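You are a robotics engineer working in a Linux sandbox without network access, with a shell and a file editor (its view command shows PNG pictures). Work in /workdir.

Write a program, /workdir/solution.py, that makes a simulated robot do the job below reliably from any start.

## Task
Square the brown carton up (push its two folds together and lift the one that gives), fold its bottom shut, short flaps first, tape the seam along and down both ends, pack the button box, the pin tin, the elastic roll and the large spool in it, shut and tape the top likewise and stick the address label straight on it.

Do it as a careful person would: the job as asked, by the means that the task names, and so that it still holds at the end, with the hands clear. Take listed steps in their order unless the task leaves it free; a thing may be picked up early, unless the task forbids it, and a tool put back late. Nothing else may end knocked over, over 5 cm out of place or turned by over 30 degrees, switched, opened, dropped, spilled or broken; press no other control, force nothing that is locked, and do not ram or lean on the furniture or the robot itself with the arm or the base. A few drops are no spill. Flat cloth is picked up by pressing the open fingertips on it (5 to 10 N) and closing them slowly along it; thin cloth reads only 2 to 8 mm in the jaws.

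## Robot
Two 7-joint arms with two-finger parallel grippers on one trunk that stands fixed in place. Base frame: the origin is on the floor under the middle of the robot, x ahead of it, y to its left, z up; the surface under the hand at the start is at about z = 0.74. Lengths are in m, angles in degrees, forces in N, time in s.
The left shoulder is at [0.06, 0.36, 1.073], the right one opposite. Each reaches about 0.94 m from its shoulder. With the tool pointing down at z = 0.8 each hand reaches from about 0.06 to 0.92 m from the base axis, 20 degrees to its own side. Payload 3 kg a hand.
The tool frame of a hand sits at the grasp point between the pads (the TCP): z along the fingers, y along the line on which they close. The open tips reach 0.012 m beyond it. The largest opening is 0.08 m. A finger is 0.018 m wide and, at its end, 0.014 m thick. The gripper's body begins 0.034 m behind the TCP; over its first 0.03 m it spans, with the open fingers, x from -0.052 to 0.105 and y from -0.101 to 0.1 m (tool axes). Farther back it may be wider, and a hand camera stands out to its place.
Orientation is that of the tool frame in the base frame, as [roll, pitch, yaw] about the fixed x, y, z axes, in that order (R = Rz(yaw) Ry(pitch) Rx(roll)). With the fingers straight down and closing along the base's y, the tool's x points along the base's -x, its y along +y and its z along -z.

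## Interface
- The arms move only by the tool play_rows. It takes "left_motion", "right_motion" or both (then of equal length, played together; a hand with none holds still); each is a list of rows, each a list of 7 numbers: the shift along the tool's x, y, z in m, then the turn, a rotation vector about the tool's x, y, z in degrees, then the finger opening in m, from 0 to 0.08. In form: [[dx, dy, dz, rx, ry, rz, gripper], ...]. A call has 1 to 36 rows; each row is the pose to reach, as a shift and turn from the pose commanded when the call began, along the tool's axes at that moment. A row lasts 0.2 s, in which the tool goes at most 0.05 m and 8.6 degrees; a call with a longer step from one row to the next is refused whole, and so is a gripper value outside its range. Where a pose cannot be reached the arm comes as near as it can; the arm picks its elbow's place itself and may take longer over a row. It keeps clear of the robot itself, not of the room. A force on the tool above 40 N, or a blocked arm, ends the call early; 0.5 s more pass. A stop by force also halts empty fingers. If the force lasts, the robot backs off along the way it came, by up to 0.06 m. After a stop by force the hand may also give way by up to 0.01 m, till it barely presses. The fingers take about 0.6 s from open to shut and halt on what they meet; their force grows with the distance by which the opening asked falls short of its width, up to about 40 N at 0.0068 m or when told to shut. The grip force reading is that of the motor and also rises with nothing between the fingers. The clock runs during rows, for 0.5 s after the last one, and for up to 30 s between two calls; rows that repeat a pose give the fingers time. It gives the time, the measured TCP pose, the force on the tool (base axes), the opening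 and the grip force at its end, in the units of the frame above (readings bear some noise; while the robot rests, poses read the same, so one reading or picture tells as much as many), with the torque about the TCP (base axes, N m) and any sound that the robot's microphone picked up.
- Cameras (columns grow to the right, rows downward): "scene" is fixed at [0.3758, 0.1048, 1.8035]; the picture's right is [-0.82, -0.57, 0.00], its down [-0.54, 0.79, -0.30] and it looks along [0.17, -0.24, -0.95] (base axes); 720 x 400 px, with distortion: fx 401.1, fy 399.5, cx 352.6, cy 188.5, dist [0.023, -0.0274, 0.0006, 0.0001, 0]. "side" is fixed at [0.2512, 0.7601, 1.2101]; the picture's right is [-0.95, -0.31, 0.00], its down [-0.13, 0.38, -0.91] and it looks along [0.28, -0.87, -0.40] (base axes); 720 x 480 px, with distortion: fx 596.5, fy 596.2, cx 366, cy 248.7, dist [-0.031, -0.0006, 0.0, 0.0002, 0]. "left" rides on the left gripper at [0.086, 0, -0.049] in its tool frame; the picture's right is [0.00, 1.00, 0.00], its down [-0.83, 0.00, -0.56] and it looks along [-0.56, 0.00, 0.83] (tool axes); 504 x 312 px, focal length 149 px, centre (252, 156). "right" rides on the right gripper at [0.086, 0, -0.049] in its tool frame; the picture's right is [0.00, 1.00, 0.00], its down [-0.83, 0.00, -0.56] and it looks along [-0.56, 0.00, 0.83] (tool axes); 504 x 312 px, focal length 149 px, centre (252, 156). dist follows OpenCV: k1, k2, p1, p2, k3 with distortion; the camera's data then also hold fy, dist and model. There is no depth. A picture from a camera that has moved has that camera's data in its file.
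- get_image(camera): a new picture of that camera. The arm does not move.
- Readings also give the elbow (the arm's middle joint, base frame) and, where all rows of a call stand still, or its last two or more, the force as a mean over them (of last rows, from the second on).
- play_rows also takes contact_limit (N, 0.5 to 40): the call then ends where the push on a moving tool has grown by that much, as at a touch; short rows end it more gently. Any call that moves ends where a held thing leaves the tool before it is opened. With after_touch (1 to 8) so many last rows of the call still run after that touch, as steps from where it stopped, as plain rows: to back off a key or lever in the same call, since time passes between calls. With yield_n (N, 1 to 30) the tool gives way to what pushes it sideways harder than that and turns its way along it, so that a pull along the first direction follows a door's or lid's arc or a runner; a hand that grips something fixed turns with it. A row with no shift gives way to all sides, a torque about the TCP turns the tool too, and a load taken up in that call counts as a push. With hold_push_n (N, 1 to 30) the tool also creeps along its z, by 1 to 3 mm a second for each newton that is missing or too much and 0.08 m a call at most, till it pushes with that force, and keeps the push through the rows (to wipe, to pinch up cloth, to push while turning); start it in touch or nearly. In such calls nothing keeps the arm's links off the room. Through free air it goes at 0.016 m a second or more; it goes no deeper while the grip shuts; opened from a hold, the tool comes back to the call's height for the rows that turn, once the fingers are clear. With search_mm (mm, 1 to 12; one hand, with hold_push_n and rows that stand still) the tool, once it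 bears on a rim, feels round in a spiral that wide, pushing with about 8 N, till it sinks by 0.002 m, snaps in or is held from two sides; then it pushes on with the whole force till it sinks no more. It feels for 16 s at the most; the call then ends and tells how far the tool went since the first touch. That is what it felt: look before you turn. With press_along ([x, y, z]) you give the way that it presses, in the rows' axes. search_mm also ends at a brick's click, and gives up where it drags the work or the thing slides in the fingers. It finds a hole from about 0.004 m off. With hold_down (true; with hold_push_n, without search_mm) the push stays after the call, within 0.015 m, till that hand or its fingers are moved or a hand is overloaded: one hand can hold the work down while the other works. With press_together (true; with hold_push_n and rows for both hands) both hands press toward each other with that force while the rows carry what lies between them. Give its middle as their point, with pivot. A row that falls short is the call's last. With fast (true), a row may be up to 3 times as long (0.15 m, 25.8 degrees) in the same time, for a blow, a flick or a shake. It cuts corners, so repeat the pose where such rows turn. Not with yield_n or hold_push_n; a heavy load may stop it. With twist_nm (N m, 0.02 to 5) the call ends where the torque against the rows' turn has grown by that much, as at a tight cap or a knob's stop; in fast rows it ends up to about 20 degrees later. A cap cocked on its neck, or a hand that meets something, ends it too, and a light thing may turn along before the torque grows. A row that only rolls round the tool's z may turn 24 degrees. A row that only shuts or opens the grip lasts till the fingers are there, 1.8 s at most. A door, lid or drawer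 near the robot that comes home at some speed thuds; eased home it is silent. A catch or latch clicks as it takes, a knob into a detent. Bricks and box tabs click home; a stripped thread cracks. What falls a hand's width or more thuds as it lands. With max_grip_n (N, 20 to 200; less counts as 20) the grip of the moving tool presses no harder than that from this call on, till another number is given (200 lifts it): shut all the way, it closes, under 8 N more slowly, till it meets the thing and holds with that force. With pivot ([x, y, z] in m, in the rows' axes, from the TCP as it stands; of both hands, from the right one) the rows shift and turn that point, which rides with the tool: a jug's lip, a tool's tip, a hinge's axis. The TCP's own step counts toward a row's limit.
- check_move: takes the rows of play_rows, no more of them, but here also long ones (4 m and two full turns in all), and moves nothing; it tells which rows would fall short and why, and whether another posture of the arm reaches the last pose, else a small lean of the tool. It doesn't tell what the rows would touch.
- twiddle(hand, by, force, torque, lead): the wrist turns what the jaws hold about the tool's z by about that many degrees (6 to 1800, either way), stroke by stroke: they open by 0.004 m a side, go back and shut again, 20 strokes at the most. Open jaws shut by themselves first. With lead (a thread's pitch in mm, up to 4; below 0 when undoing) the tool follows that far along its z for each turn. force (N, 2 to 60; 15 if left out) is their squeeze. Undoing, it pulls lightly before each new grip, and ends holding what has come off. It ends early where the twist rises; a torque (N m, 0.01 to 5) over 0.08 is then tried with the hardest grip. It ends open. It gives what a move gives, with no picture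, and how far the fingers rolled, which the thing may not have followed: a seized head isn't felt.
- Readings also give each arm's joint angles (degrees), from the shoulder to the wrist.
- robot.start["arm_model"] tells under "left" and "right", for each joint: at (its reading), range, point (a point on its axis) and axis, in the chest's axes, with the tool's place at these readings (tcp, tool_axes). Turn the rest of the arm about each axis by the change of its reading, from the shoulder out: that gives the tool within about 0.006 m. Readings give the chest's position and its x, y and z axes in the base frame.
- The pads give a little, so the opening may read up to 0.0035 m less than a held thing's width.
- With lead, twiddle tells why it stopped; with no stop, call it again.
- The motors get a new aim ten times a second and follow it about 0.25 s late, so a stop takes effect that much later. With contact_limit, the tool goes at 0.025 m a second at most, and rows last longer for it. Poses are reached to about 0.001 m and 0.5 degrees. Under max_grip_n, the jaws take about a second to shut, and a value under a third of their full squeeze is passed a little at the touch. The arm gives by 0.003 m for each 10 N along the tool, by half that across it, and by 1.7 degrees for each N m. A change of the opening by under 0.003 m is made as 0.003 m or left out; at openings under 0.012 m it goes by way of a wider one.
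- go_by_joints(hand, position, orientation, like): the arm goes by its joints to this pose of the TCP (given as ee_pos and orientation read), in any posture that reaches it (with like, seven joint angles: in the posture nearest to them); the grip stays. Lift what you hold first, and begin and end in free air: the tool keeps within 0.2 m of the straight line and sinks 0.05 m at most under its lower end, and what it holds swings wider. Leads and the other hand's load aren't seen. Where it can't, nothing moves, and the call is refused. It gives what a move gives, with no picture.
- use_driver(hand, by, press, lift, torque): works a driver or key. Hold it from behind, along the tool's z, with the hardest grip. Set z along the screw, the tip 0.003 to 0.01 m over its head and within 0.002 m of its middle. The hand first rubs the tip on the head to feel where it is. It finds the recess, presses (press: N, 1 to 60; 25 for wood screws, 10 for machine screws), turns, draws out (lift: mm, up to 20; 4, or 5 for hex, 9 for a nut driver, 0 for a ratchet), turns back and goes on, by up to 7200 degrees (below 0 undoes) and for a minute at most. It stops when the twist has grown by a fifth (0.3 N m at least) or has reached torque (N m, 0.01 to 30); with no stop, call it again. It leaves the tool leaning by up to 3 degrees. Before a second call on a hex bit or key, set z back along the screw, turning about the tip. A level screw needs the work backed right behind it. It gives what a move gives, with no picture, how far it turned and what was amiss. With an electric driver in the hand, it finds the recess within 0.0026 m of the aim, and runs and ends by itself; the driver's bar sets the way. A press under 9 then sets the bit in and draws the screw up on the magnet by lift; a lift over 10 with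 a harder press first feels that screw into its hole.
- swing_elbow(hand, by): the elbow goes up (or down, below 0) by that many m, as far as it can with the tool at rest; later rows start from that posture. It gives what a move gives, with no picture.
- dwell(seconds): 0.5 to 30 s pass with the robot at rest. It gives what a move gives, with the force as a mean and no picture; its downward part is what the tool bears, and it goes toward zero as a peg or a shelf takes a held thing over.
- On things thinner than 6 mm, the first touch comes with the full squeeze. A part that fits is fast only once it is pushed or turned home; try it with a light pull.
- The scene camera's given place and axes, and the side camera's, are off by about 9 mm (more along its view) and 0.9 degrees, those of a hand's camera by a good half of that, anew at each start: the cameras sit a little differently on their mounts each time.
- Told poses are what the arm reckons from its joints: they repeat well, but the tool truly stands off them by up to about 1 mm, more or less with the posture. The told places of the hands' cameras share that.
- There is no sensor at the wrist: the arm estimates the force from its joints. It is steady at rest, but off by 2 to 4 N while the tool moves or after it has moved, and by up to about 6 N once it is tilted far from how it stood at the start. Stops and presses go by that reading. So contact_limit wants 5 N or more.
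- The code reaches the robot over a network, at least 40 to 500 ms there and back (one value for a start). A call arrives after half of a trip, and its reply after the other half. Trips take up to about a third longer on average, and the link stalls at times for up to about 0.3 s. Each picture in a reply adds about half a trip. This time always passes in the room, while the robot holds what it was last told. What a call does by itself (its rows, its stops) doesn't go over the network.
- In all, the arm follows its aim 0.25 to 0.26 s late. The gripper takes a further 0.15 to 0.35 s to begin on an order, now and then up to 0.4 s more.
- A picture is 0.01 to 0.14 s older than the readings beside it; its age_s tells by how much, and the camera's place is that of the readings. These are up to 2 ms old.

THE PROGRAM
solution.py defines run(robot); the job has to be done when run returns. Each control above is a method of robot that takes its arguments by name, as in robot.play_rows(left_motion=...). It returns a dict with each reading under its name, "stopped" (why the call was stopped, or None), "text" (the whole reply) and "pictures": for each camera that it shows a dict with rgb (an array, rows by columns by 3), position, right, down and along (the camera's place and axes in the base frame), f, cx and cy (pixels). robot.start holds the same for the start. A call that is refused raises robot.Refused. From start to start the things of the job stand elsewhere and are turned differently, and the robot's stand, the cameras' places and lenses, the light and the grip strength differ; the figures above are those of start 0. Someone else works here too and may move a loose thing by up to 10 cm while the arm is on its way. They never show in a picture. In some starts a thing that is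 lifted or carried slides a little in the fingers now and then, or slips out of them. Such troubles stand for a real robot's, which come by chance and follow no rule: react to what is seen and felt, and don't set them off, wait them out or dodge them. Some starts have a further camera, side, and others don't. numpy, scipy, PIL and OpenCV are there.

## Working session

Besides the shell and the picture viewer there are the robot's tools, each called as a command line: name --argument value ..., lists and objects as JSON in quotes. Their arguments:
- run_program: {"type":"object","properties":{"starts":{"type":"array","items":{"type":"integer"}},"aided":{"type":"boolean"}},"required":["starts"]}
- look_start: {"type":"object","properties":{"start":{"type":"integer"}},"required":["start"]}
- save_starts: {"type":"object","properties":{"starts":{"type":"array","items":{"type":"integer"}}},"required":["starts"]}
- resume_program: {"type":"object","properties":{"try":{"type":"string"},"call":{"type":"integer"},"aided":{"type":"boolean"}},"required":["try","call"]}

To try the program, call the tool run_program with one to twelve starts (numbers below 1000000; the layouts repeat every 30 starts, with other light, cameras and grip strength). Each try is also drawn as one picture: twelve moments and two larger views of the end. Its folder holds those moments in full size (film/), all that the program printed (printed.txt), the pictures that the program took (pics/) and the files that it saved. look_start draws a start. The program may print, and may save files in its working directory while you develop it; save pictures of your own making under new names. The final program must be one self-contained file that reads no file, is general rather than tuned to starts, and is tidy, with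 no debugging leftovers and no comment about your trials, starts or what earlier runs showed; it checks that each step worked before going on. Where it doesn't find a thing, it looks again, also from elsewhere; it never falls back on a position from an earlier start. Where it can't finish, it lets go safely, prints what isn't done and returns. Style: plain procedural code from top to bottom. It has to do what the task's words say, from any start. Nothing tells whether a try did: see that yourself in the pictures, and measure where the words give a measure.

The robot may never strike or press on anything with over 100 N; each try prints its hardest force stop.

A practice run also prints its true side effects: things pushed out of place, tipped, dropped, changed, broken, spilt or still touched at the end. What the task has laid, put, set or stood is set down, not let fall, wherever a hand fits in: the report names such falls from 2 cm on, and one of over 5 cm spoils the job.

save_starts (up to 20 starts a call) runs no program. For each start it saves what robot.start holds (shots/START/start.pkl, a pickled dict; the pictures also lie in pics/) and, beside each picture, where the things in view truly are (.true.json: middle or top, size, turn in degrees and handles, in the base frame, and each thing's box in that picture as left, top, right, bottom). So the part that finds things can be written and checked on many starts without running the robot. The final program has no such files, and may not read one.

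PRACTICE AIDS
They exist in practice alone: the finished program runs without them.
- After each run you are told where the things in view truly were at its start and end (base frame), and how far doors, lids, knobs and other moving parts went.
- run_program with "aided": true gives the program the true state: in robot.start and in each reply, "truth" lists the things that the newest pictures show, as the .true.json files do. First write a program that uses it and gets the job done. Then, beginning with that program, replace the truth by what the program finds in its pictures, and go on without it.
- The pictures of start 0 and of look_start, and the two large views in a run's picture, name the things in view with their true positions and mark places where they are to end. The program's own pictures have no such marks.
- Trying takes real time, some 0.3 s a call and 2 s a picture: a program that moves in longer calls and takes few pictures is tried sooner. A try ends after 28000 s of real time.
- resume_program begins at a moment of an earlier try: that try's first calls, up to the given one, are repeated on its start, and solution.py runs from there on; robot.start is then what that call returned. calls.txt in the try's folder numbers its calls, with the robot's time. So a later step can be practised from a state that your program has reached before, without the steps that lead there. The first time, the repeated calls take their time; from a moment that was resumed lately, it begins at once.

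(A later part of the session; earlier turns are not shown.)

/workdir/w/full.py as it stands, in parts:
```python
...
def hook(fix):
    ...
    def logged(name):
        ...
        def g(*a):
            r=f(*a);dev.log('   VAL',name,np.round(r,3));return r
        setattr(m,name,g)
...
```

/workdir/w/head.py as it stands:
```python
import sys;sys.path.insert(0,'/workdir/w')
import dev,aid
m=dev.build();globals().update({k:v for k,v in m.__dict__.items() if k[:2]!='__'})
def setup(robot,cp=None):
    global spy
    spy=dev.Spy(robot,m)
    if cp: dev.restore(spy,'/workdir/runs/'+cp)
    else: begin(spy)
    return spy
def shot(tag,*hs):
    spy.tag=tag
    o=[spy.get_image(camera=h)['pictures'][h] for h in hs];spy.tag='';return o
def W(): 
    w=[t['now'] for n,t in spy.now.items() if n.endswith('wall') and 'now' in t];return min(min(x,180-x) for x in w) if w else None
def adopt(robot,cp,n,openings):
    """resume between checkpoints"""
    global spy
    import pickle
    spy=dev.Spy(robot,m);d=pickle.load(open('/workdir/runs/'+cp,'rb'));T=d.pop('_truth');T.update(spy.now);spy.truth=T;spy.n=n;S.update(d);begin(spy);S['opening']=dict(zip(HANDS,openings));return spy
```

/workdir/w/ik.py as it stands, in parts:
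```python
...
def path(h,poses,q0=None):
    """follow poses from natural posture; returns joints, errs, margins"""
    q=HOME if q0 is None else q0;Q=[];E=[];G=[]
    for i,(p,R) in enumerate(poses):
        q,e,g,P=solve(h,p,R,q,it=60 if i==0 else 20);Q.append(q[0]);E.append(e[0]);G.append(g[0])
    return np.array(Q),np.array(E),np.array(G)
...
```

```bash
cd /workdir; sed -i "s/dev.log('   VAL',name,np.round(r,3))/dev.log('   VAL',name,np.round(np.array(r,float),3))/" w/full.py; for s in 32 33 36 37 39 46; do echo == $s; grep -E "VAL|!!" runs/088_start$s/log.txt | awk '/VAL/{print} /!!/{sub(/ [LR]\[.*!!/," !!"); print substr($0,1,170)}' | tail -22; done
```

```text
== 32
#24 t=40 drag_flat:914 !! stopped in row 6 (right hand): the force on the tool changed by as much as was asked; the commanded pose now lies on the row's line, as far alon
#71 t=150 crease_short_flaps:1088 !! stopped in row 4 (right hand): the held thing left the tool; the commanded pose is now the measured one C[0.537,-0.168,0.861] -88/90 
#80 t=165 crease_short_flaps:1088 !! stopped in row 4 (right hand): the held thing left the tool; the commanded pose is now the measured one C[0.536,-0.166,0.861] -88/90 
   VAL gun_seat [ 94.84  270.992]
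   VAL gun_seat [ 97.53  267.909]
#125 t=252 roll:1208 !! heard: rip C[0.633,-0.131,0.861] 173/90 Bb=90 Bf=90 Bl=90 Br=90 Wb=92 Wl=88 Wr=88 ~gun[0.846,-0.23,0.966]/172/90
#126 t=254 roll:1208 !! heard: rip C[0.633,-0.131,0.861] 173/90 Bb=90 Bf=90 Bl=90 Br=90 Wb=92 Wl=88 Wr=88 ~gun[0.847,-0.23,0.984]/172/90
#128 t=256 roll:1208 !! heard: rip C[0.632,-0.131,0.862] 174/90 Bb=90 Bf=90 Bl=90 Br=90 Tf=2 Wb=92 Wl=88 Wr=88 ~gun[0.845,-0.23,1.005]/172/90
#133 t=268 roll:1211 !! heard: rip C[0.633,-0.13,0.861] 174/90 Bb=90 Bf=90 Bl=90 Br=90 Tf=2 Wb=92 Wl=88 Wr=88
#134 t=272 tape_seam:1237 !! heard: rip, rip C[0.633,-0.13,0.861] 174/90 Bb=90 Bf=90 Bl=90 Br=90 Tf=2 Wb=92 Wl=88 Wr=88 ~gun[0.655,-0.206,1.074]/-6/90
#137 t=285 tape_seam:1243 !! heard: rip, rip, rip C[0.633,-0.129,0.861] 174/90 Bb=90 Bf=90 Bl=90 Br=90 Tf=2 Wb=92 Wl=88 Wr=88 ~gun[0.432,-0.178,1.044]/-8/90
#140 t=294 roll:1211 !! heard: rip C[0.633,-0.129,0.861] 174/90 Bb=90 Bf=90 Bl=90 Br=90 Tf=2 Wb=92 Wl=88 Wr=88
#141 t=295 roll:1208 !! heard: rip C[0.633,-0.129,0.861] 174/90 Bb=90 Bf=90 Bl=90 Br=90 Tf=2 Wb=92 Wl=88 Wr=88 ~gun[0.376,-0.171,0.959]/-8/90
#144 t=300 roll:1208 !! heard: rip C[0.633,-0.129,0.861] 174/90 Bb=90 Bf=90 Bl=90 Br=90 Tf=2 Wb=92 Wl=88 Wr=88 ~gun[0.377,-0.171,0.934]/-8/90
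#148 t=306 cut:1224 !! heard: snap C[0.636,-0.129,0.861] 174/90 Bb=90 Bf=90 Bl=90 Br=90 Tf=2 Wb=92 Wl=88 Wr=88
== 33
#24 t=37 drag_flat:914 !! stopped in row 5 (right hand): the force on the tool changed by as much as was asked; the commanded pose now lies on the row's line, as far alon
   VAL gun_seat [115.74  271.901]
   VAL gun_seat [154.77  265.655]
   VAL gun_seat [112.37  274.621]
   VAL gun_seat [115.12  270.479]
#144 t=281 roll:1208 !! heard: rip C[0.571,-0.133,0.861] -176/90 Bb=90 Bf=90 Bl=90 Br=90 Wb=90 Wl=90 Wr=90 ~gun[0.803,-0.19,0.965]/-176/90
#145 t=283 roll:1208 !! heard: rip C[0.571,-0.133,0.861] -176/90 Bb=90 Bf=90 Bl=90 Br=90 Wb=90 Wl=90 Wr=90 ~gun[0.803,-0.191,0.983]/-176/90
#146 t=285 roll:1208 !! heard: rip C[0.571,-0.133,0.862] -176/90 Bb=90 Bf=90 Bl=90 Br=90 Wb=90 Wl=90 Wr=90 ~gun[0.803,-0.19,1.005]/-176/90
#151 t=297 roll:1211 !! heard: rip C[0.571,-0.133,0.861] -176/90 Bb=90 Bf=90 Bl=90 Br=90 Wb=90 Wl=90 Wr=90
#152 t=300 tape_seam:1237 !! heard: rip, rip, rip C[0.571,-0.133,0.861] -176/90 Bb=90 Bf=90 Bl=90 Br=90 Wb=90 Wl=90 Wr=90 ~gun[0.611,-0.202,1.074]/4/90
#155 t=313 tape_seam:1243 !! heard: rip, rip, rip, rip C[0.571,-0.132,0.861] -176/90 Bb=90 Bf=90 Bl=90 Br=90 Wb=90 Wl=90 Wr=90 ~gun[0.388,-0.216,1.045]/3/90
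#157 t=321 roll:1208 !! heard: rip C[0.571,-0.132,0.861] -176/90 Bb=90 Bf=90 Bl=90 Br=90 Wb=90 Wl=90 Wr=90 ~gun[0.329,-0.219,0.973]/4/90
#158 t=322 roll:1208 !! heard: rip C[0.571,-0.132,0.861] -176/90 Bb=90 Bf=90 Bl=90 Br=90 Wb=90 Wl=90 Wr=90 ~gun[0.329,-0.219,0.96]/4/90
#160 t=325 roll:1208 !! heard: rip C[0.571,-0.132,0.861] -176/90 Bb=90 Bf=90 Bl=90 Br=90 Wb=90 Wl=90 Wr=90 ~gun[0.329,-0.219,0.935]/3/90
#166 t=334 cut:1221 !! heard: snap C[0.576,-0.131,0.861] -175/90 Bb=90 Bf=90 Bl=90 Br=90 Tf=2 Wb=90 Wl=90 Wr=90 ~gun[0.421,-0.214,1.01]/3/90
== 36
#24 t=39 drag_flat:914 !! stopped in row 5 (right hand): the force on the tool changed by as much as was asked; the commanded pose now lies on the row's line, as far alon
#70 t=149 crease_short_flaps:1088 !! stopped in row 4 (right hand): the held thing left the tool; the commanded pose is now the measured one C[0.392,-0.254,0.861] -88/90 
#72 t=152 crease_short_flaps:1088 !! stopped in row 4 (right hand): the held thing left the tool; the commanded pose is now the measured one C[0.395,-0.257,0.861] -86/90 
#80 t=165 crease_short_flaps:1088 !! stopped in row 4 (right hand): the held thing left the tool; the commanded pose is now the measured one C[0.395,-0.254,0.861] -86/90 
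#82 t=167 crease_short_flaps:1088 !! stopped in row 4 (right hand): the held thing left the tool; the commanded pose is now the measured one C[0.395,-0.254,0.861] -87/90 
   VAL gun_seat [ 84.47  243.208]
   VAL gun_seat [ 87.94  259.372]
   VAL gun_seat [ 85.83  242.118]
   VAL gun_seat [ 89.37  255.823]
   VAL gun_seat [ 86.53  239.194]
   VAL gun_seat [ 92.82  247.916]
   VAL gun_seat [ 87.43  240.108]
   VAL gun_seat [ 90.36  257.817]
   VAL gun_seat [ 87.03  242.833]
   VAL gun_seat [ 90.83  256.827]
== 37
#24 t=39 drag_flat:914 !! stopped in row 6 (right hand): the force on the tool changed by as much as was asked; the commanded pose now lies on the row's line, as far alon
#38 t=60 drag_flat:914 !! stopped in row 6 (right hand): the force on the tool changed by as much as was asked; the commanded pose now lies on the row's line, as far alon
#67 t=133 tip_over:1011 !! left hand out of reach, approached as far as the arm can: row 4 (row 4: joint 7 at its end (1 is at the shoulder); short by 0.006 m and 0.0 deg
#68 t=134 rest:771 !! left hand out of reach, approached as far as the arm can: row 1 (row 1: joint 7 at its end (1 is at the shoulder); short by 0.035 m and 0.0 degrees)
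#85 t=168 crease_short_flaps:1088 !! stopped in row 4 (right hand): the held thing left the tool; the commanded pose is now the measured one C[0.541,-0.303,0.861] -89/90 
   VAL gun_seat [125.44  287.018]
   VAL gun_seat [130.59  285.364]
#139 t=271 roll:1208 !! heard: rip C[0.633,-0.183,0.861] 172/90 Bb=90 Bf=90 Bl=90 Br=90 Tf=2 Wb=91 Wr=89 ~gun[0.847,-0.285,0.965]/173/90
#140 t=273 roll:1208 !! heard: rip C[0.633,-0.183,0.862] 172/90 Bb=90 Bf=90 Bl=90 Br=90 Tf=2 Wb=91 Wr=89 ~gun[0.846,-0.285,0.982]/173/90
#141 t=275 roll:1208 !! heard: rip C[0.632,-0.183,0.862] 172/90 Bb=90 Bf=90 Bl=90 Br=90 Wb=91 Wl=89 Wr=89 ~gun[0.846,-0.286,1.004]/173/90
#146 t=286 roll:1211 !! heard: rip C[0.633,-0.183,0.861] 172/90 Bb=90 Bf=90 Bl=90 Br=90 Tf=2 Wb=91 Wr=89
#147 t=290 tape_seam:1237 !! heard: rip, rip, rip C[0.633,-0.183,0.861] 172/90 Bb=90 Bf=90 Bl=90 Br=90 Tf=2 Wb=91 Wr=89 ~gun[0.656,-0.258,1.074]/-8/90
#150 t=303 tape_seam:1243 !! heard: rip, rip, rip C[0.634,-0.179,0.861] 172/90 Bb=90 Bf=90 Bl=90 Br=90 Tf=5 Wb=91 Wl=89 Wr=89 ~gun[0.432,-0.229,1.044]/-8/90
#153 t=312 roll:1211 !! heard: rip C[0.634,-0.179,0.861] 172/90 Bb=90 Bf=90 Bl=90 Br=90 Tf=5 Wb=91 Wl=89 Wr=89
#154 t=314 roll:1208 !! heard: rip C[0.634,-0.179,0.861] 172/90 Bb=90 Bf=90 Bl=90 Br=90 Tf=5 Wb=91 Wl=89 Wr=89 ~gun[0.376,-0.222,0.959]/-8/90
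#156 t=317 roll:1208 !! heard: rip C[0.634,-0.179,0.861] 172/90 Bb=90 Bf=90 Bl=90 Br=90 Tf=5 Wb=91 Wl=89 Wr=89 ~gun[0.376,-0.223,0.934]/-8/90
#160 t=324 cut:1221 !! heard: snap C[0.637,-0.179,0.861] 173/90 Bb=90 Bf=90 Bl=90 Br=90 Tf=5 Wb=91 Wl=89 Wr=89 ~gun[0.467,-0.235,1.009]/-9/89
== 39
#24 t=40 drag_flat:914 !! stopped in row 7 (right hand): the force on the tool changed by as much as was asked; the commanded pose now lies on the row's line, as far alon
#72 t=150 crease_short_flaps:1088 !! stopped in row 4 (right hand): the held thing left the tool; the commanded pose is now the measured one C[0.535,-0.265,0.861] -88/90 
   VAL gun_seat [114.98 297.36]
   VAL gun_seat [122.42  272.053]
   VAL gun_seat [113.65  298.575]
   VAL gun_seat [117.43  276.332]
   VAL gun_seat [109.12  296.758]
   VAL gun_seat [111.84 277.77]
   VAL gun_seat [113.95  297.712]
#186 t=355 take_gun:1152 !! stopped in row 4 (right hand): the held thing left the tool; the commanded pose is now the measured one C[0.633,-0.132,0.861] 173/90 Bb=87 Bf=
   VAL gun_seat [108.26  273.746]
   VAL gun_seat [111.47  276.155]
#228 t=414 roll:1211 !! heard: rip C[0.614,-0.126,0.861] 176/90 Bb=87 Bf=87 Bl=90 Br=90 Wb=93 Wl=87 Wr=87
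#230 t=418 tape_seam:1237 !! heard: rip, rip C[0.536,-0.116,0.861] 175/90 Bb=87 Bf=87 Bl=90 Br=90 Wb=93 Wl=87 Wr=87 ~gun[0.656,-0.206,1.064]/-7/90
#231 t=423 tape_seam:1239 !! heard: rip C[0.533,-0.115,0.861] 174/90 Bb=53 Bf=53 Bl=89 Br=89 Wb=93 Wl=87
#233 t=432 tape_seam:1243 !! heard: rip C[0.531,-0.068,0.861] 136/90 Bb=28 Bf=90 Bl=90 Br=90 Wb=93 Wl=87 ~gun[0.436,-0.178,1.039]/-7/91
#243 t=452 cut:1221 !! stopped in row 2 (right hand): the force on the tool passed its limit at 43 N (the readings are from after the stop); the commanded pose is now the
== 46
#24 t=44 drag_flat:914 !! stopped in row 6 (right hand): the force on the tool changed by as much as was asked; the commanded pose now lies on the row's line, as far alon
#72 t=166 crease_short_flaps:1088 !! stopped in row 4 (right hand): the held thing left the tool; the commanded pose is now the measured one C[0.436,-0.132,0.861] -87/90 
#81 t=182 crease_short_flaps:1088 !! stopped in row 4 (right hand): the held thing left the tool; the commanded pose is now the measured one C[0.434,-0.13,0.861] -87/90 B
   VAL gun_seat [116.05  278.268]
   VAL gun_seat [119.89  272.759]
   VAL gun_seat [113.08  278.525]
#142 t=315 bring_gun:1170 !! heard: thud | stopped in row 1 (right hand): the held thing left the tool; the commanded pose is now the measured one C[0.574,-0.133,0.861] -
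```

```bash
cd /workdir; cat w/seat.py; ls runs/088_start36/p*gun_seat*.png runs/088_start39/p*gun_seat*.png runs/088_start46/p*gun_seat*.png runs/088_start33/p*gun_seat*.png | xargs -n1 basename | tr '\n' ' '; cat > w/mont.py <<'E'
import sys,cv2,numpy as np
def mont(files,cols=4,out='/workdir/w/a.png',crop=None,scale=1):
    ims=[]
    for f in files:
        im=cv2.imread(f) if isinstance(f,str) else f
        if crop: im=im[crop[0]:crop[1],crop[2]:crop[3]]
        im=cv2.resize(im,None,fx=scale,fy=scale).copy()
        if isinstance(f,str): cv2.putText(im,f.split('start')[-1][:14],(2,12),0,0.45,(0,255,0),1)
        ims.append(im)
    while len(ims)%cols: ims.append(np.zeros_like(ims[0]))
    cv2.imwrite(out,np.vstack([np.hstack(ims[i:i+cols]) for i in range(0,len(ims),cols)]))
E
python -c "
import sys,glob;sys.path.insert(0,'w');from mont import mont
g=lambda s:sorted(glob.glob(f'runs/088_start{s}/p*gun_seat*.png'))
mont(g(36)[:2]+g(39)[:2]+g(39)[-2:]+g(33)[:2]+g(46)[:2],5,crop=(0,312,90,414))"
```

```text
import re,glob,sys,numpy as np
sys.path.insert(0,'/workdir/w');import ik
for f in sys.argv[1:]:
    o=[];last=None;g=None
    for l in open(f+'/log.txt'):
        m=re.match(r'#(\d+) t=(\d+) (\w+):\d+ R\[([^]]*)\] F\[[^]]*\] w(\S+) j\[([^]]*)\]',l);q=re.search(r'~gun\[([^]]*)\]/(\S+)/(\d+)',l)
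        if not(m and q): continue
        if not 10<float(m.group(5))<30: last=None;o.append('|' if float(m.group(5))>10 else 'LOST');continue
        R=ik.fk('right',np.array(m.group(6).split(),float))[1][0];d=(np.array(q.group(1).split(','),float)-np.array(m.group(4).split(),float))@R*1e3
        if last is None or abs(d-last).max()>2.6: o.append(f"#{m.group(1)}t{m.group(2)}{m.group(3)[:4]}{d.round().astype(int).tolist()}/{q.group(3)}".replace(' ',''));last=d
    print(f[5:],' '.join(o))
p118_r_gun_seat.png p123_r_gun_seat.png p137_r_gun_seat.png p142_r_gun_seat.png p121_r_gun_seat.png p126_r_gun_seat.png p140_r_gun_seat.png p145_r_gun_seat.png p159_r_gun_seat.png p164_r_gun_seat.png p178_r_gun_seat.png p183_r_gun_seat.png p197_r_gun_seat.png p202_r_gun_seat.png p127_r_gun_seat.png p132_r_gun_seat.png p146_r_gun_seat.png p151_r_gun_seat.png p165_r_gun_seat.png p170_r_gun_seat.png p184_r_gun_seat.png p200_r_gun_seat.png p205_r_gun_seat.png p120_r_gun_seat.png p125_r_gun_seat.png p139_r_gun_seat.png 
```

View /workdir/w/a.png

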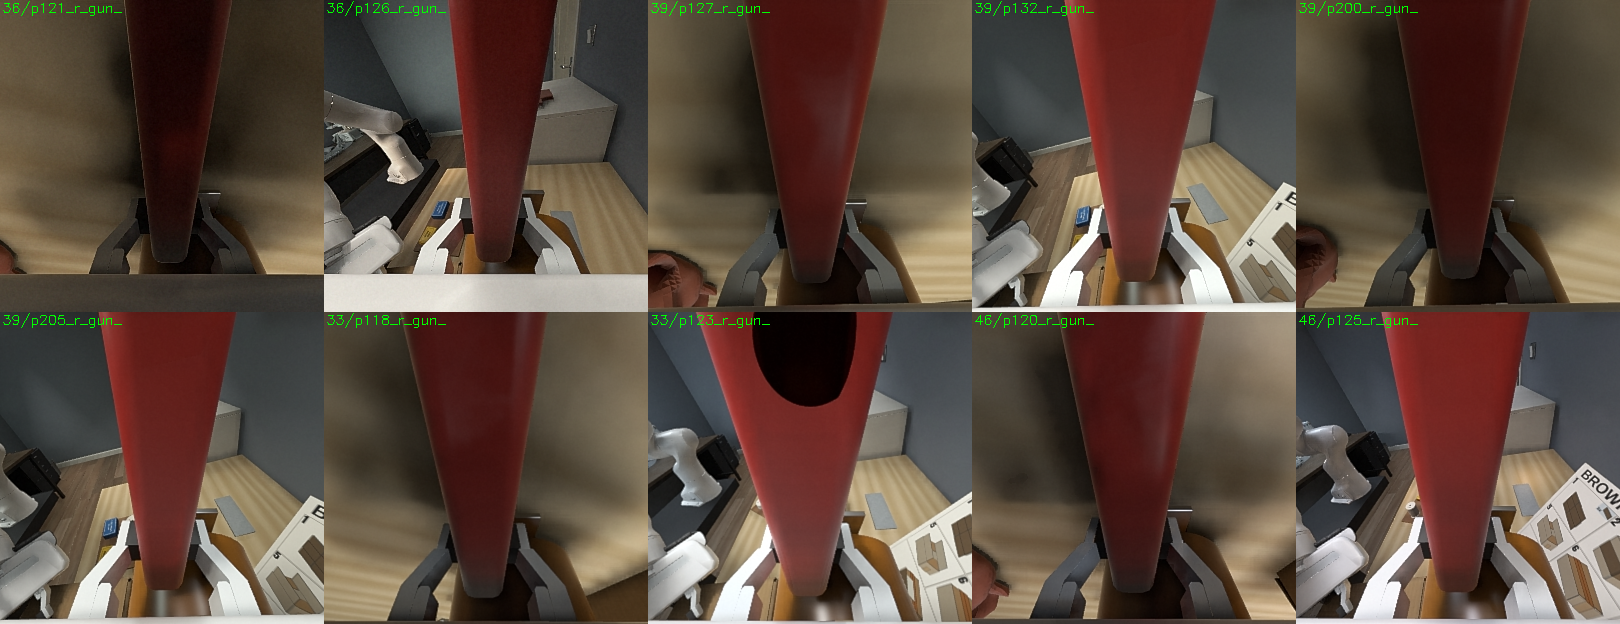

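```bash
cd /workdir; python w/seat.py runs/088_start{32,33,36,37,39,46} | cut -c1-700; grep -E "^#(12[0-9]|13[0-9]|14[0-9])" runs/088_start46/log.txt | sed -E 's/ j\[[^]]*\]//g; s/ B[a-z]=[0-9]+//g; s/ W[a-z]=[0-9]+//g' | cut -c1-230
```

```text
088_start32 #117t238take[-36,18,-3]/0
088_start33 #119t234take[-38,17,-4]/0 #125t251put_[-38,17,-1]/4 #141t278brin[-37,17,-4]/90
088_start36 #122t249take[-39,17,-3]/0 #200t400brin[-39,17,-6]/90 #205t416put_[-40,17,-3]/1
088_start37 #133t259take[-37,18,-4]/0 #150t303tape[-34,19,-4]/90
088_start39 #128t247take[-40,18,-5]/0 #171t332brin[-40,18,-2]/90 LOST #201t372take[-39,18,-4]/0 #207t386roll[-38,17,-1]/90 #234t438tape[-42,21,12]/91 #236t441roll[-42,24,13]/91 #238t444roll[-39,30,13]/90 | | | | |
088_start46 #121t271take[-37,17,-4]/0 #141t314take[-36,17,32]/4 LOST
#121 t=271 take_gun:1151 R[ 0.592 -0.44 0.785] F[ 1 -1 -3] w22.0 e1.31  C[0.574,-0.134,0.861] -175/90 Tb=6 ~gun[0.626,-0.417,0.789]/9/0
#122 t=273 take_gun:1152 R[ 0.592 -0.44 0.865] F[ 0 0 -6] w22.0 e1.35  C[0.574,-0.134,0.861] -175/90 ~gun[0.626,-0.417,0.868]/9/0
#123 t=276 bring_gun:1170 R[ 0.497 -0.4 1.08 ] F[ 0 0 -6] w22.0 e1.37  C[0.574,-0.134,0.861] -175/90 ~gun[0.534,-0.404,1.096]/0/90
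#124 t=281 bring_gun:1171 R[ 0.79 -0.185 1.144] F[ 1 2 -6] w22.0 e1.24  C[0.574,-0.134,0.861] -175/90 ~gun[0.799,-0.188,1.103]/-174/90
#126 t=287 bring_gun:1175 R[ 0.497 -0.4 1.08 ] F[-1 -1 -5] w22.0 e1.37  C[0.574,-0.134,0.861] -175/90 ~gun[0.534,-0.403,1.097]/0/90
#127 t=291 put_back:238 R[ 0.592 -0.44 0.795] F[-1 -1 -4] w22.0 e1.32  C[0.574,-0.134,0.861] -175/90 Tb=6 ~gun[0.626,-0.417,0.799]/9/0
#128 t=294 put_back:239 R[ 0.592 -0.44 0.766] F[-1 0 -1] w22.0 e1.30  C[0.574,-0.134,0.861] -175/90 Tb=6 ~gun[0.627,-0.417,0.769]/9/0
#129 t=297 put_back:241 R[ 0.592 -0.44 0.766] F[-1 0 1] w49.9 e1.30  C[0.574,-0.134,0.861] -175/90 Tb=6
#130 t=298 put_back:242 R[ 0.592 -0.44 0.865] F[-1 -1 -1] w49.9 e1.35  C[0.574,-0.134,0.861] -175/90
#131 t=300 reach:220 R[ 0.591 -0.44 0.925] F[-2 0 -1] w49.9 e1.37  C[0.574,-0.134,0.861] -175/90
#132 t=301 close_in:888 R[ 0.592 -0.44 0.926] F[-2 0 0] w80.0 e1.37  C[0.574,-0.134,0.861] -175/90
#134 t=303 close_in:888 R[ 0.59 -0.441 0.835] F[ 0 -1 1] w80.0 e1.34  C[0.574,-0.134,0.861] -175/90
#136 t=306 take_gun:1144 R[ 0.592 -0.44 0.81 ] F[ 1 -2 1] w49.9 e1.33  C[0.574,-0.134,0.861] -175/90 Tb=6
#137 t=307 take_gun:1145 R[ 0.592 -0.441 0.765] F[0 0 0] w49.9 e1.30  C[0.574,-0.134,0.861] -175/90 Tb=6
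#138 t=310 take_gun:1146 R[ 0.592 -0.44 0.766] F[1 0 2] w22.0 e1.30  C[0.574,-0.134,0.861] -175/90 Tb=6
#140 t=312 take_gun:1151 R[ 0.592 -0.44 0.785] F[-2 2 -6] w22.0 e1.31  C[0.574,-0.134,0.861] -175/90 Tb=6 ~gun[0.627,-0.417,0.789]/9/0
#141 t=314 take_gun:1152 R[ 0.594 -0.44 0.866] F[ 0 0 -1] w22.3 e1.35  C[0.574,-0.134,0.861] -175/90 ~gun[0.627,-0.418,0.834]/9/4
#142 t=315 bring_gun:1170 R[ 0.591 -0.44 0.87 ] F[0 1 0] w0.0 e1.35 !! heard: thud | stopped in row 1 (right hand): the held thing left the tool; the commanded pose is now the measured one C[0.574,-0.133,0.861] -175/90 Tf=2 ~gun[0
#143 t=316 look_around:858 R[ 0.591 -0.44 1. ] F[-2 0 0] w80.0 e1.38  C[0.574,-0.133,0.861] -175/90 Tb=5 Tf=2
#144 t=318 look_around:860 R[ 0.488 -0.416 1.06 ] F[-1 -1 0] w80.0 e1.40  C[0.574,-0.133,0.861] -175/90 Tb=5 Tf=2
#146 t=320 look_around:860 R[ 0.558 -0.558 1.061] F[ 0 0 -2] w80.0 e1.37  C[0.574,-0.133,0.861] -175/90 Tf=2
#148 t=324 look_around:860 R[ 0.529 -0.298 1.06 ] F[-1 -1 1] w80.0 e1.39  C[0.574,-0.133,0.861] -175/90 Tf=2
```

```bash
cd /workdir; grep -E "^#(18[5-9]|19[0-9]|20[0-9]|21[0-9]|22[0-9]|23[01]) " runs/088_start39/log.txt | sed -E 's/ j\[[^]]*\]//g; s/ B[a-z]=[0-9]+//g; s/ W[a-z]=[0-9]+//g; s/ e[0-9.]+//; s/stopped in row//' | cut -c1-170; grep "FIT tape gun" runs/088_start39/log.txt | cut -c1-90 | tail -8
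```

```text
#185 t=353 take_gun:1151 R[ 0.677 -0.588 0.785] F[-2 0 -3] w22.0  C[0.633,-0.132,0.861] 173/90 ~gun[0.716,-0.571,0.788]/0/0
#186 t=355 take_gun:1152 R[ 0.676 -0.589 0.86 ] F[ 0 -1 1] w0.0 !!  4 (right hand): the held thing left the tool; the commanded pose is now the measured one C[0.633,-0.13
#187 t=357 look_around:858 R[ 0.676 -0.588 1. ] F[0 0 0] w80.2  C[0.633,-0.132,0.861] 173/90 Tb=2
#188 t=358 look_around:860 R[ 0.588 -0.572 1.061] F[ 0 -1 0] w80.2  C[0.633,-0.132,0.861] 173/90 Tb=2
#190 t=360 look_around:860 R[ 0.658 -0.712 1.061] F[0 0 3] w80.2  C[0.633,-0.132,0.861] 173/90 Tb=2
#192 t=363 reach:220 R[ 0.673 -0.635 0.925] F[ 0 -2 3] w80.2  C[0.633,-0.132,0.861] 173/90
#193 t=364 close_in:888 R[ 0.672 -0.635 0.925] F[ 0 -2 4] w80.2  C[0.633,-0.132,0.861] 173/90
#195 t=366 close_in:888 R[ 0.673 -0.635 0.836] F[-1 1 1] w80.2  C[0.633,-0.132,0.861] 173/90
#197 t=367 take_gun:1144 R[ 0.674 -0.635 0.811] F[-1 1 2] w50.2  C[0.633,-0.132,0.861] 173/90
#198 t=369 take_gun:1145 R[ 0.674 -0.635 0.766] F[-1 -2 2] w50.2  C[0.633,-0.132,0.861] 173/90
#199 t=371 take_gun:1146 R[ 0.674 -0.635 0.766] F[-2 -1 6] w22.0  C[0.633,-0.132,0.861] 173/90
#201 t=372 take_gun:1151 R[ 0.674 -0.636 0.785] F[ 1 -2 -3] w22.0  C[0.633,-0.132,0.861] 173/90 ~gun[0.703,-0.604,0.788]/23/0
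#202 t=374 take_gun:1152 R[ 0.673 -0.636 0.865] F[ 0 1 -2] w22.0  C[0.633,-0.132,0.861] 173/90 ~gun[0.703,-0.604,0.868]/23/0
#203 t=378 bring_gun:1170 R[ 0.542 -0.402 1.079] F[ 1 -1 -5] w22.0  C[0.633,-0.132,0.861] 173/90 ~gun[0.581,-0.404,1.096]/0/90
#204 t=382 bring_gun:1171 R[ 0.834 -0.225 1.144] F[ 1 -1 -4] w22.0  C[0.633,-0.132,0.861] 173/90 ~gun[0.842,-0.228,1.103]/173/90
#206 t=384 tape_seam:1231 R[ 0.847 -0.228 1.02 ] F[ 1 0 -3] w22.0  C[0.633,-0.132,0.861] 173/90 ~gun[0.848,-0.23,0.978]/173/90
#207 t=386 roll:1208 R[ 0.847 -0.228 1.005] F[ 2 -1 -5] w22.0  C[0.625,-0.127,0.861] 175/90 Tb=2 ~gun[0.843,-0.229,0.963]/173/90
#208 t=386 roll:1211 R[ 0.846 -0.228 1.006] F[ 4 -1 -4] w22.0  C[0.625,-0.127,0.861] 175/90 Tb=2
#209 t=388 roll:1211 R[ 0.844 -0.227 1.005] F[ 4 -1 -4] w22.0  C[0.622,-0.127,0.861] 176/90 ~gun[0.84,-0.228,0.963]/173/90
#210 t=388 roll:1211 R[ 0.843 -0.227 1.005] F[ 4 -1 -4] w22.0  C[0.622,-0.127,0.861] 176/90
#211 t=389 roll:1211 R[ 0.841 -0.227 1.006] F[ 4 -1 -4] w22.0  C[0.62,-0.126,0.861] 176/90 ~gun[0.837,-0.229,0.963]/173/90
#212 t=390 roll:1211 R[ 0.84 -0.227 1.005] F[ 5 0 -4] w22.0  C[0.618,-0.126,0.861] 176/90 ~gun[0.835,-0.229,0.963]/173/90
#213 t=391 roll:1211 R[ 0.838 -0.227 1.006] F[ 6 0 -5] w22.0  C[0.617,-0.126,0.861] 176/90
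#214 t=393 roll:1208 R[ 0.838 -0.227 1.023] F[ 4 0 -6] w22.0  C[0.617,-0.126,0.862] 176/90 ~gun[0.834,-0.228,0.981]/173/90
#215 t=394 roll:1211 R[ 0.836 -0.227 1.024] F[ 3 0 -6] w22.0  C[0.615,-0.126,0.861] 176/90 ~gun[0.832,-0.228,0.982]/173/90
#216 t=395 roll:1211 R[ 0.835 -0.226 1.023] F[ 4 0 -6] w22.0  C[0.614,-0.125,0.861] 176/90
#217 t=397 roll:1208 R[ 0.835 -0.226 1.045] F[ 1 -2 -4] w22.0  C[0.614,-0.125,0.861] 176/90 ~gun[0.831,-0.228,1.003]/173/90
#218 t=404 tape_seam:1234 R[ 0.753 -0.216 1.107] F[ 1 0 -4] w22.0  C[0.614,-0.125,0.861] 176/90 ~gun[0.771,-0.22,1.068]/31/90
#219 t=405 roll:1208 R[ 0.746 -0.214 1.106] F[ 0 0 -4] w22.0  C[0.614,-0.125,0.861] 176/90 ~gun[0.764,-0.218,1.067]/31/90
#220 t=406 roll:1211 R[ 0.746 -0.215 1.105] F[-1 0 -4] w22.0  C[0.614,-0.125,0.861] 176/90
#221 t=407 roll:1211 R[ 0.746 -0.215 1.103] F[ 0 0 -3] w22.0  C[0.614,-0.125,0.861] 176/90
#222 t=408 roll:1211 R[ 0.747 -0.215 1.103] F[ 0 0 -3] w22.0  C[0.614,-0.125,0.861] 176/90
#223 t=409 roll:1211 R[ 0.746 -0.215 1.102] F[ 1 1 -3] w22.0  C[0.614,-0.125,0.861] 176/90
#224 t=410 roll:1211 R[ 0.747 -0.214 1.1 ] F[ 1 1 -3] w22.0  C[0.614,-0.125,0.861] 176/90
#225 t=411 roll:1211 R[ 0.747 -0.215 1.099] F[ 1 -1 -3] w22.0  C[0.614,-0.125,0.861] 176/90
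#226 t=412 roll:1211 R[ 0.746 -0.215 1.098] F[ 2 0 -3] w22.0  C[0.614,-0.126,0.861] 176/90
#227 t=413 roll:1211 R[ 0.747 -0.215 1.098] F[ 1 0 -3] w22.0  C[0.614,-0.126,0.861] 176/90
#228 t=414 roll:1211 R[ 0.747 -0.215 1.097] F[2 0 1] w22.0 !! heard: rip C[0.614,-0.126,0.861] 176/90
#229 t=415 roll:1211 R[ 0.747 -0.215 1.097] F[2 0 1] w22.0  C[0.614,-0.126,0.861] 176/90
#230 t=418 tape_seam:1237 R[ 0.631 -0.201 1.098] F[ 4 -2 -3] w22.0 !! heard: rip, rip C[0.536,-0.116,0.861] 175/90 ~gun[0.656,-0.206,1.064]/-7/90
#231 t=423 tape_seam:1239 L[ 0.63 -0.146 0.948] F[2 1 2] w60.0 !! heard: rip C[0.533,-0.115,0.861] 174/90
   FIT tape gun still_there [ 0.719 -0.572  0.067] s=0.83 err=2.1,-1.3,0.1° C[0.633,-0.132
   FIT tape gun still_there [ 0.718 -0.571 -0.005] s=0.82 err=0.7,-0.0,-0.0° C[0.633,-0.13
   FIT tape gun still_there [ 0.719 -0.571 -0.328] s=0.82 err=1.5,-0.5,-0.3° C[0.633,-0.13
   FIT tape gun still_there [ 0.717 -0.571  0.47 ] s=0.82 err=-0.0,0.0,0.5° C[0.633,-0.132
   FIT tape gun still_there [ 0.718 -0.571  0.136] s=0.81 err=1.0,-0.1,0.1° C[0.633,-0.132
   FIT tape gun find [ 0.704 -0.603 23.157] s=0.75 err=-0.4,0.7,0.2° C[0.633,-0.132,0.861]
   FIT tape gun still_there [ 0.705 -0.603 23.017] s=0.78 err=0.8,0.9,0.0° C[0.633,-0.132,
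   FIT tape gun still_there [ 0.705 -0.603 22.758] s=0.82 err=1.0,0.7,-0.2° C[0.633,-0.132
```

```bash
cd /workdir; grep -E "^#142 " runs/088_start46/log.txt | grep -o "~gun.*"; grep -E "FIT tape gun" runs/088_start46/log.txt | tail -2 | cut -c1-80;  grep -nE "Bb=8[0-9]" runs/088_start39/log.txt | awk -F: '$1>140' | head -2 | cut -c1-150;  python -c "
import sys,glob;sys.path.insert(0,'w');from mont import mont
mont(sorted(glob.glob('runs/088_start46/p14*look_around*.png')),3)"; ls runs/088_start46/ | head -30 | tr '\n' ' '; ls runs/088_start46/film
```

```text
~gun[0.616,-0.452,0.786]/22/90
   FIT tape gun find [   0.658   -0.19  -131.207] s=0.05 err=41.8,262.1,26.8° C[
   FIT tape gun find [ 0.618 -0.446 13.976] s=0.15 err=1.9,5.7,-8.0° C[0.574,-0.
182:#186 t=355 take_gun:1152 R[ 0.676 -0.589 0.86 ] F[ 0 -1 1] w0.0 j[-20 34 0 102 0 44 -21] e1.29 !! stopped in row 4 (right hand): the held thing le
183:#187 t=357 look_around:858 R[ 0.676 -0.588 1. ] F[0 0 0] w80.2 j[-20 22 0 98 0 59 -20] e1.33  C[0.633,-0.132,0.861] 173/90 Bb=87 Bf=87 Bl=90 Br=90
calls.txt cp_1.pkl cp_2.pkl cp_3.pkl cp_4.pkl film film.png log.txt p002_l_look_from.pkl p002_l_look_from.png p003_r_look_from.pkl p003_r_look_from.png p005_l_look_from.pkl p005_l_look_from.png p006_r_look_from.pkl p006_r_look_from.png p008_l_look_from.pkl p008_l_look_from.png p009_r_look_from.pkl p009_r_look_from.png p011_l_look_from.pkl p011_l_look_from.png p012_r_look_from.pkl p012_r_look_from.png p014_l_look_from.pkl p014_l_look_from.png p015_r_look_from.pkl p015_r_look_from.png p020_l_still_there.pkl p020_l_still_there.png 00_0s.png
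01_26s.png
02_43s.png
03_63s.png
04_92s.png
05_109s.png
06_145s.png
07_173s.png
08_207s.png
09_246s.png
10_291s.png
11_327s.png
```

View /workdir/w/a.png

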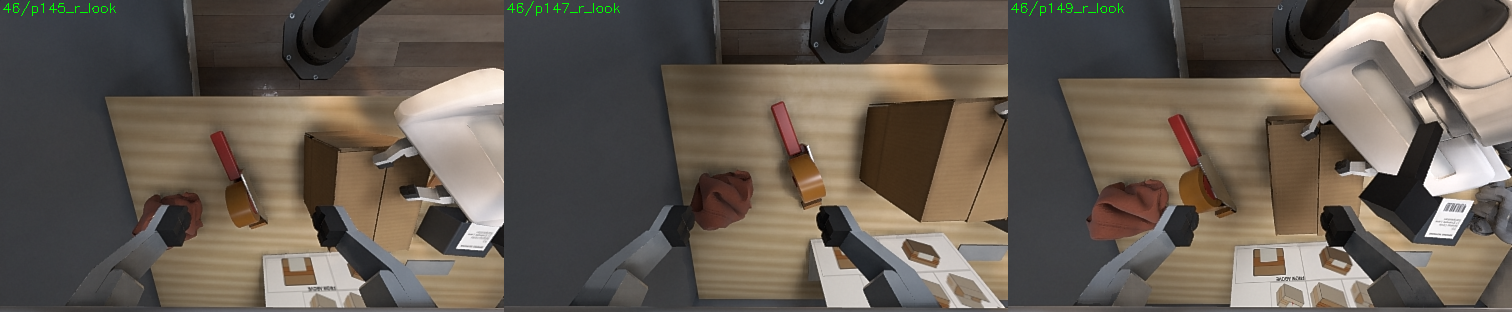

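```bash
cd /workdir; cat src/20_vision.py | sed -n 1,140p
```

```text
# ---------------------------------------------------------------- seeing

# A view holds maps of how much each pixel looks like an edge of some direction or like some colour.
# A model is an array with a row for each point: its place, the way of its edge, its map and its weight.
EDGE_MAPS = 12
MOUNT, MOUNT_AXES = vec(0.086, 0, -0.049), frame(vec(-0.562, 0, 0.827), Y)

# Each colour's limits, relative to the table's tone: the measure, the limit and the margin inside it.
LIGHT, RED, YELLOW, WARM, ROSY = vec(1, 0, 0), vec(0, 1, 0), vec(0, 0, 1), vec(0, 1, 1), vec(0, 1, -1)
COLOURS = {"card": ((WARM, 0.085, 0.09), (RED, 0.45, -0.1), (YELLOW, 0.55, -0.1), (LIGHT, -1.7, 0.3)),
           "wood": ((WARM, 0.09, -0.05), (WARM, -0.17, 0.05), (RED, 0.08, -0.03), (RED, -0.08, 0.03),
                    (LIGHT, -0.9, 0.2)),
           "walnut": ((ROSY, 0.04, 0.04), (RED, 0.4, -0.1), (WARM, -0.15, 0.1), (LIGHT, -0.1, -0.1)),
           "red": ((RED, 0.4, 0.12), (YELLOW, 0.2, -0.15)),
           "amber": ((RED, 0.15, 0.06), (RED, 0.5, -0.1), (YELLOW, 0.12, 0.1)),
           "tape": ((YELLOW, 0.45, 0.15), (RED, 0.16, 0.08), (RED, 0.75, -0.1)),
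           "blue": ((WARM, -0.62, -0.15), (LIGHT, -1.3, 0.3)),
           "yellow": ((YELLOW, 0.35, 0.15), (RED, 0.2, -0.08), (LIGHT, -0.8, 0.2)),
           "white": ((WARM, -0.15, -0.07), (WARM, -0.55, 0.1), (LIGHT, -0.45, 0.3)),
           "grey": ((WARM, -0.13, -0.07), (WARM, -0.62, 0.1), (LIGHT, -1.3, 0.3)),
           "dark": ((LIGHT, -0.75, -0.3),)}


def camera(view):
    """The true place and axes of the camera that took the view."""
    error = S["mount"][view["hand"]]
    return view["origin"] + view["axes"] @ error[:3], view["axes"] @ Rotation.from_rotvec(error[3:]).as_matrix()


def project(view, points):
    origin, axes = camera(view)
    q = (points - origin) @ axes
    pixels = view["centre"] + view["focal"] * q[..., :2] / np.maximum(q[..., 2:], 1e-3)
    return pixels.clip(-999, 1999).astype(np.float32)


def sample(image, pixels, outside=0.0):
    flat = pixels.reshape(-1, pixels.shape[-2], 2)
    values = cv2.remap(image, flat, None, cv2.INTER_LINEAR, borderValue=(outside,) * 3)
    return values.reshape(pixels.shape[:-1] + image.shape[2:])


def corners(xs, ys, zs):
    return np.array([[x, y, z] for x in xs for y in ys for z in zs], float)


def spanned(view, points):
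    """The pixels that a convex body with these corners covers."""
    hull = cv2.convexHull(project(view, points).astype(np.int32))
    return cv2.fillConvexPoly(np.zeros(view["rgb"].shape[:2], np.uint8), hull, 1) > 0


def free_pixels(view):
    """1 where the hand's own fingers and body do not hide the room."""
    p, R = view["tool"]
    half = view["opening"] / 2
    parts = [corners((-0.03, 0.03), (-0.1, 0.1), (-0.033, -0.06))]
    for side in (1, -1):
        parts.append(np.r_[corners((-0.012, 0.012), (side * (half - 0.002), side * (half + 0.017)), (0.015, -0.01)),
                           corners((-0.014, 0.014), (side * half, side * (half + 0.031)), (-0.035,))])
    free = np.ones(view["rgb"].shape[:2], np.float32)
    for part in parts:
        free[spanned(view, p + part @ R.T)] = 0
    return free


def tones(rgb):
    """Brightness, redness and yellowness, as logarithms."""
    red, green, blue = np.moveaxis(np.log(rgb + 4), -1, 0)
    return np.stack([green, red - green, green - blue], -1)


def edge_maps(rgb):
    level = cv2.GaussianBlur(rgb, (0, 0), 4) + 12
    slopes = [cv2.Sobel(rgb, -1, i, 1 - i, scale=1 / 8) / level for i in (1, 0)]
    slopes = [s @ np.float32([[0.3, 2, 0], [0.4, -2, 1.5], [0.3, 0, -1.5]]) for s in slopes]
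    angles = np.arange(EDGE_MAPS) * np.pi / EDGE_MAPS
    across = np.array([np.linalg.norm(slopes[1] * np.cos(a) - slopes[0] * np.sin(a), axis=2) for a in angles])
    strength = np.maximum(across - 0.7 * np.roll(across, EDGE_MAPS // 2, 0) - 0.005, 0)
    return strength / (strength + 0.06)


def colour_maps(tone):
    """From -1 to 1 for each of COLOURS; tone is taken relative to the table's."""
    return np.clip([np.min([(tone @ measure - limit) / margin for measure, limit, margin in limits], 0)
                    for limits in COLOURS.values()], -1, 1)


def map_of(colour):
    return EDGE_MAPS + list(COLOURS).index(colour)


def table_tone(view, tone):
    """The table's tone. Its hue is learnt from a hand's first picture, its brightness taken from each."""
    if view["hand"] not in S["wood"]:
        pixels = project(view, corners(np.linspace(0.5, 0.72, 40), np.linspace(-0.7, 0.4, 110), (TABLE,)))
        seen = sample(tone, pixels)[sample(view["free"], pixels) > 0.99]
        seen = seen[seen[:, 0] > np.percentile(seen[:, 0], 75) - 0.35]
        by_warmth = seen[np.argsort(seen[:, 1] + seen[:, 2])]
        S["wood"][view["hand"]] = np.median(by_warmth[len(seen) // 8:len(seen) * 5 // 9], 0)
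    wood = S["wood"][view["hand"]]
    alike = tone[(abs(tone - wood) < (0.5, 0.035, 0.05)).all(-1) & (view["free"] > 0), 0]
    return vec(np.percentile(alike, 80) if len(alike) > 3000 else wood[0], *wood[1:]) - vec(0.05, 0, 0)


def make_view(hand, picture, opening):
    rgb = cv2.GaussianBlur(picture["rgb"].astype(np.float32), (0, 0), 0.6)
    origin, axes = np.array(picture["position"]), np.array([picture[k] for k in ("right", "down", "along")]).T
    view = {"hand": hand, "rgb": rgb, "opening": opening, "origin": origin, "axes": axes,
            "tool": (origin - axes @ MOUNT_AXES.T @ MOUNT, axes @ MOUNT_AXES.T),
            "focal": picture["f"], "centre": vec(picture["cx"], picture["cy"])}
    view["free"] = free_pixels(view)
    tone = tones(cv2.GaussianBlur(rgb, (0, 0), 0.8))
    view["tone"] = (tone - table_tone(view, tone)).astype(np.float32)
    view["maps"] = np.concatenate([edge_maps(rgb), colour_maps(view["tone"])]).astype(np.float32)
    return view


def look(hand):
    picture = S["robot"].get_image(camera=hand)["pictures"][hand]
    return make_view(hand, picture, width(hand))


def edges(*points, closed=False, spacing=0.005):
    """The part of a model that expects an edge along a line through these points."""
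    points = np.array(points + points[:1] * closed, float)
    rows = []
        count = max(1, round(np.linalg.norm(b - a) / spacing))
        rows += [np.r_[a + (b - a) * (k + 0.5) / count, unit(b - a), -1, 1] for k in range(count)]
    return np.array(rows)


def patch(points, colour, weight=1.0):
    """The part of a model that expects a colour at these points, or any other if the weight is below 0."""
    return np.array([np.r_[p, X, map_of(colour), weight / len(points)] for p in points])


def rectangle(half_x, half_y, z):
    return corners((half_x, -half_x), (half_y, -half_y), (z,))[[0, 1, 3, 2]]
```

```bash
cd /workdir; cat > w/t1.py <<'E'
import sys,glob,cv2,numpy as np
for s in (32,33,36,37,39,46):
    o=[]
    for f in sorted(glob.glob(f'runs/088_start{s}/p*gun_seat*.png')):
        im=cv2.imread(f)[:,:,::-1].astype(np.float32)
        L=np.log(cv2.GaussianBlur(im,(0,0),1.0)+10)
        red=(im[...,0]>1.5*im[...,1])&(im[...,0]>1.5*im[...,2])
        c=int(np.median(np.nonzero(red[170:215,200:310])[1]))+200
        g=np.abs(L[2:]-L[:-2]).max(2)
        mid=np.median(g[:,c-12:c+13],1);side=np.median(g[:,c-110:c+110],1)
        prof=np.minimum(mid,0.3)-3*side
        r=235+np.argmax((mid*(side<0.08))[235:300])
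        o.append(f"{r}({mid[r]:.2f},{np.sort(np.r_[(mid*(side<0.08))[235:r-3],(mid*(side<0.08))[r+4:300]])[-1]:.2f})")
    print(s,' '.join(o))
E
python w/t1.py
```

```text
32 270(0.59,0.11) 268(0.37,0.07)
33 285(0.75,0.09) 283(0.15,0.04) 282(0.74,0.07) 281(0.22,0.04)
36 262(0.76,0.13) 260(0.41,0.08) 262(0.79,0.12) 261(0.35,0.07) 263(0.67,0.15) 260(0.43,0.08) 265(0.69,0.08) 263(0.43,0.08) 264(0.76,0.08) 263(0.37,0.08)
37 290(0.68,0.09) 289(0.44,0.05)
39 282(0.50,0.09) 280(0.45,0.05) 280(0.36,0.08) 279(0.44,0.05) 279(0.38,0.09) 278(0.49,0.04) 280(0.44,0.07) 278(0.62,0.09) 276(0.47,0.05)
46 280(0.57,0.08) 279(0.39,0.05) 279(0.53,0.08)
```

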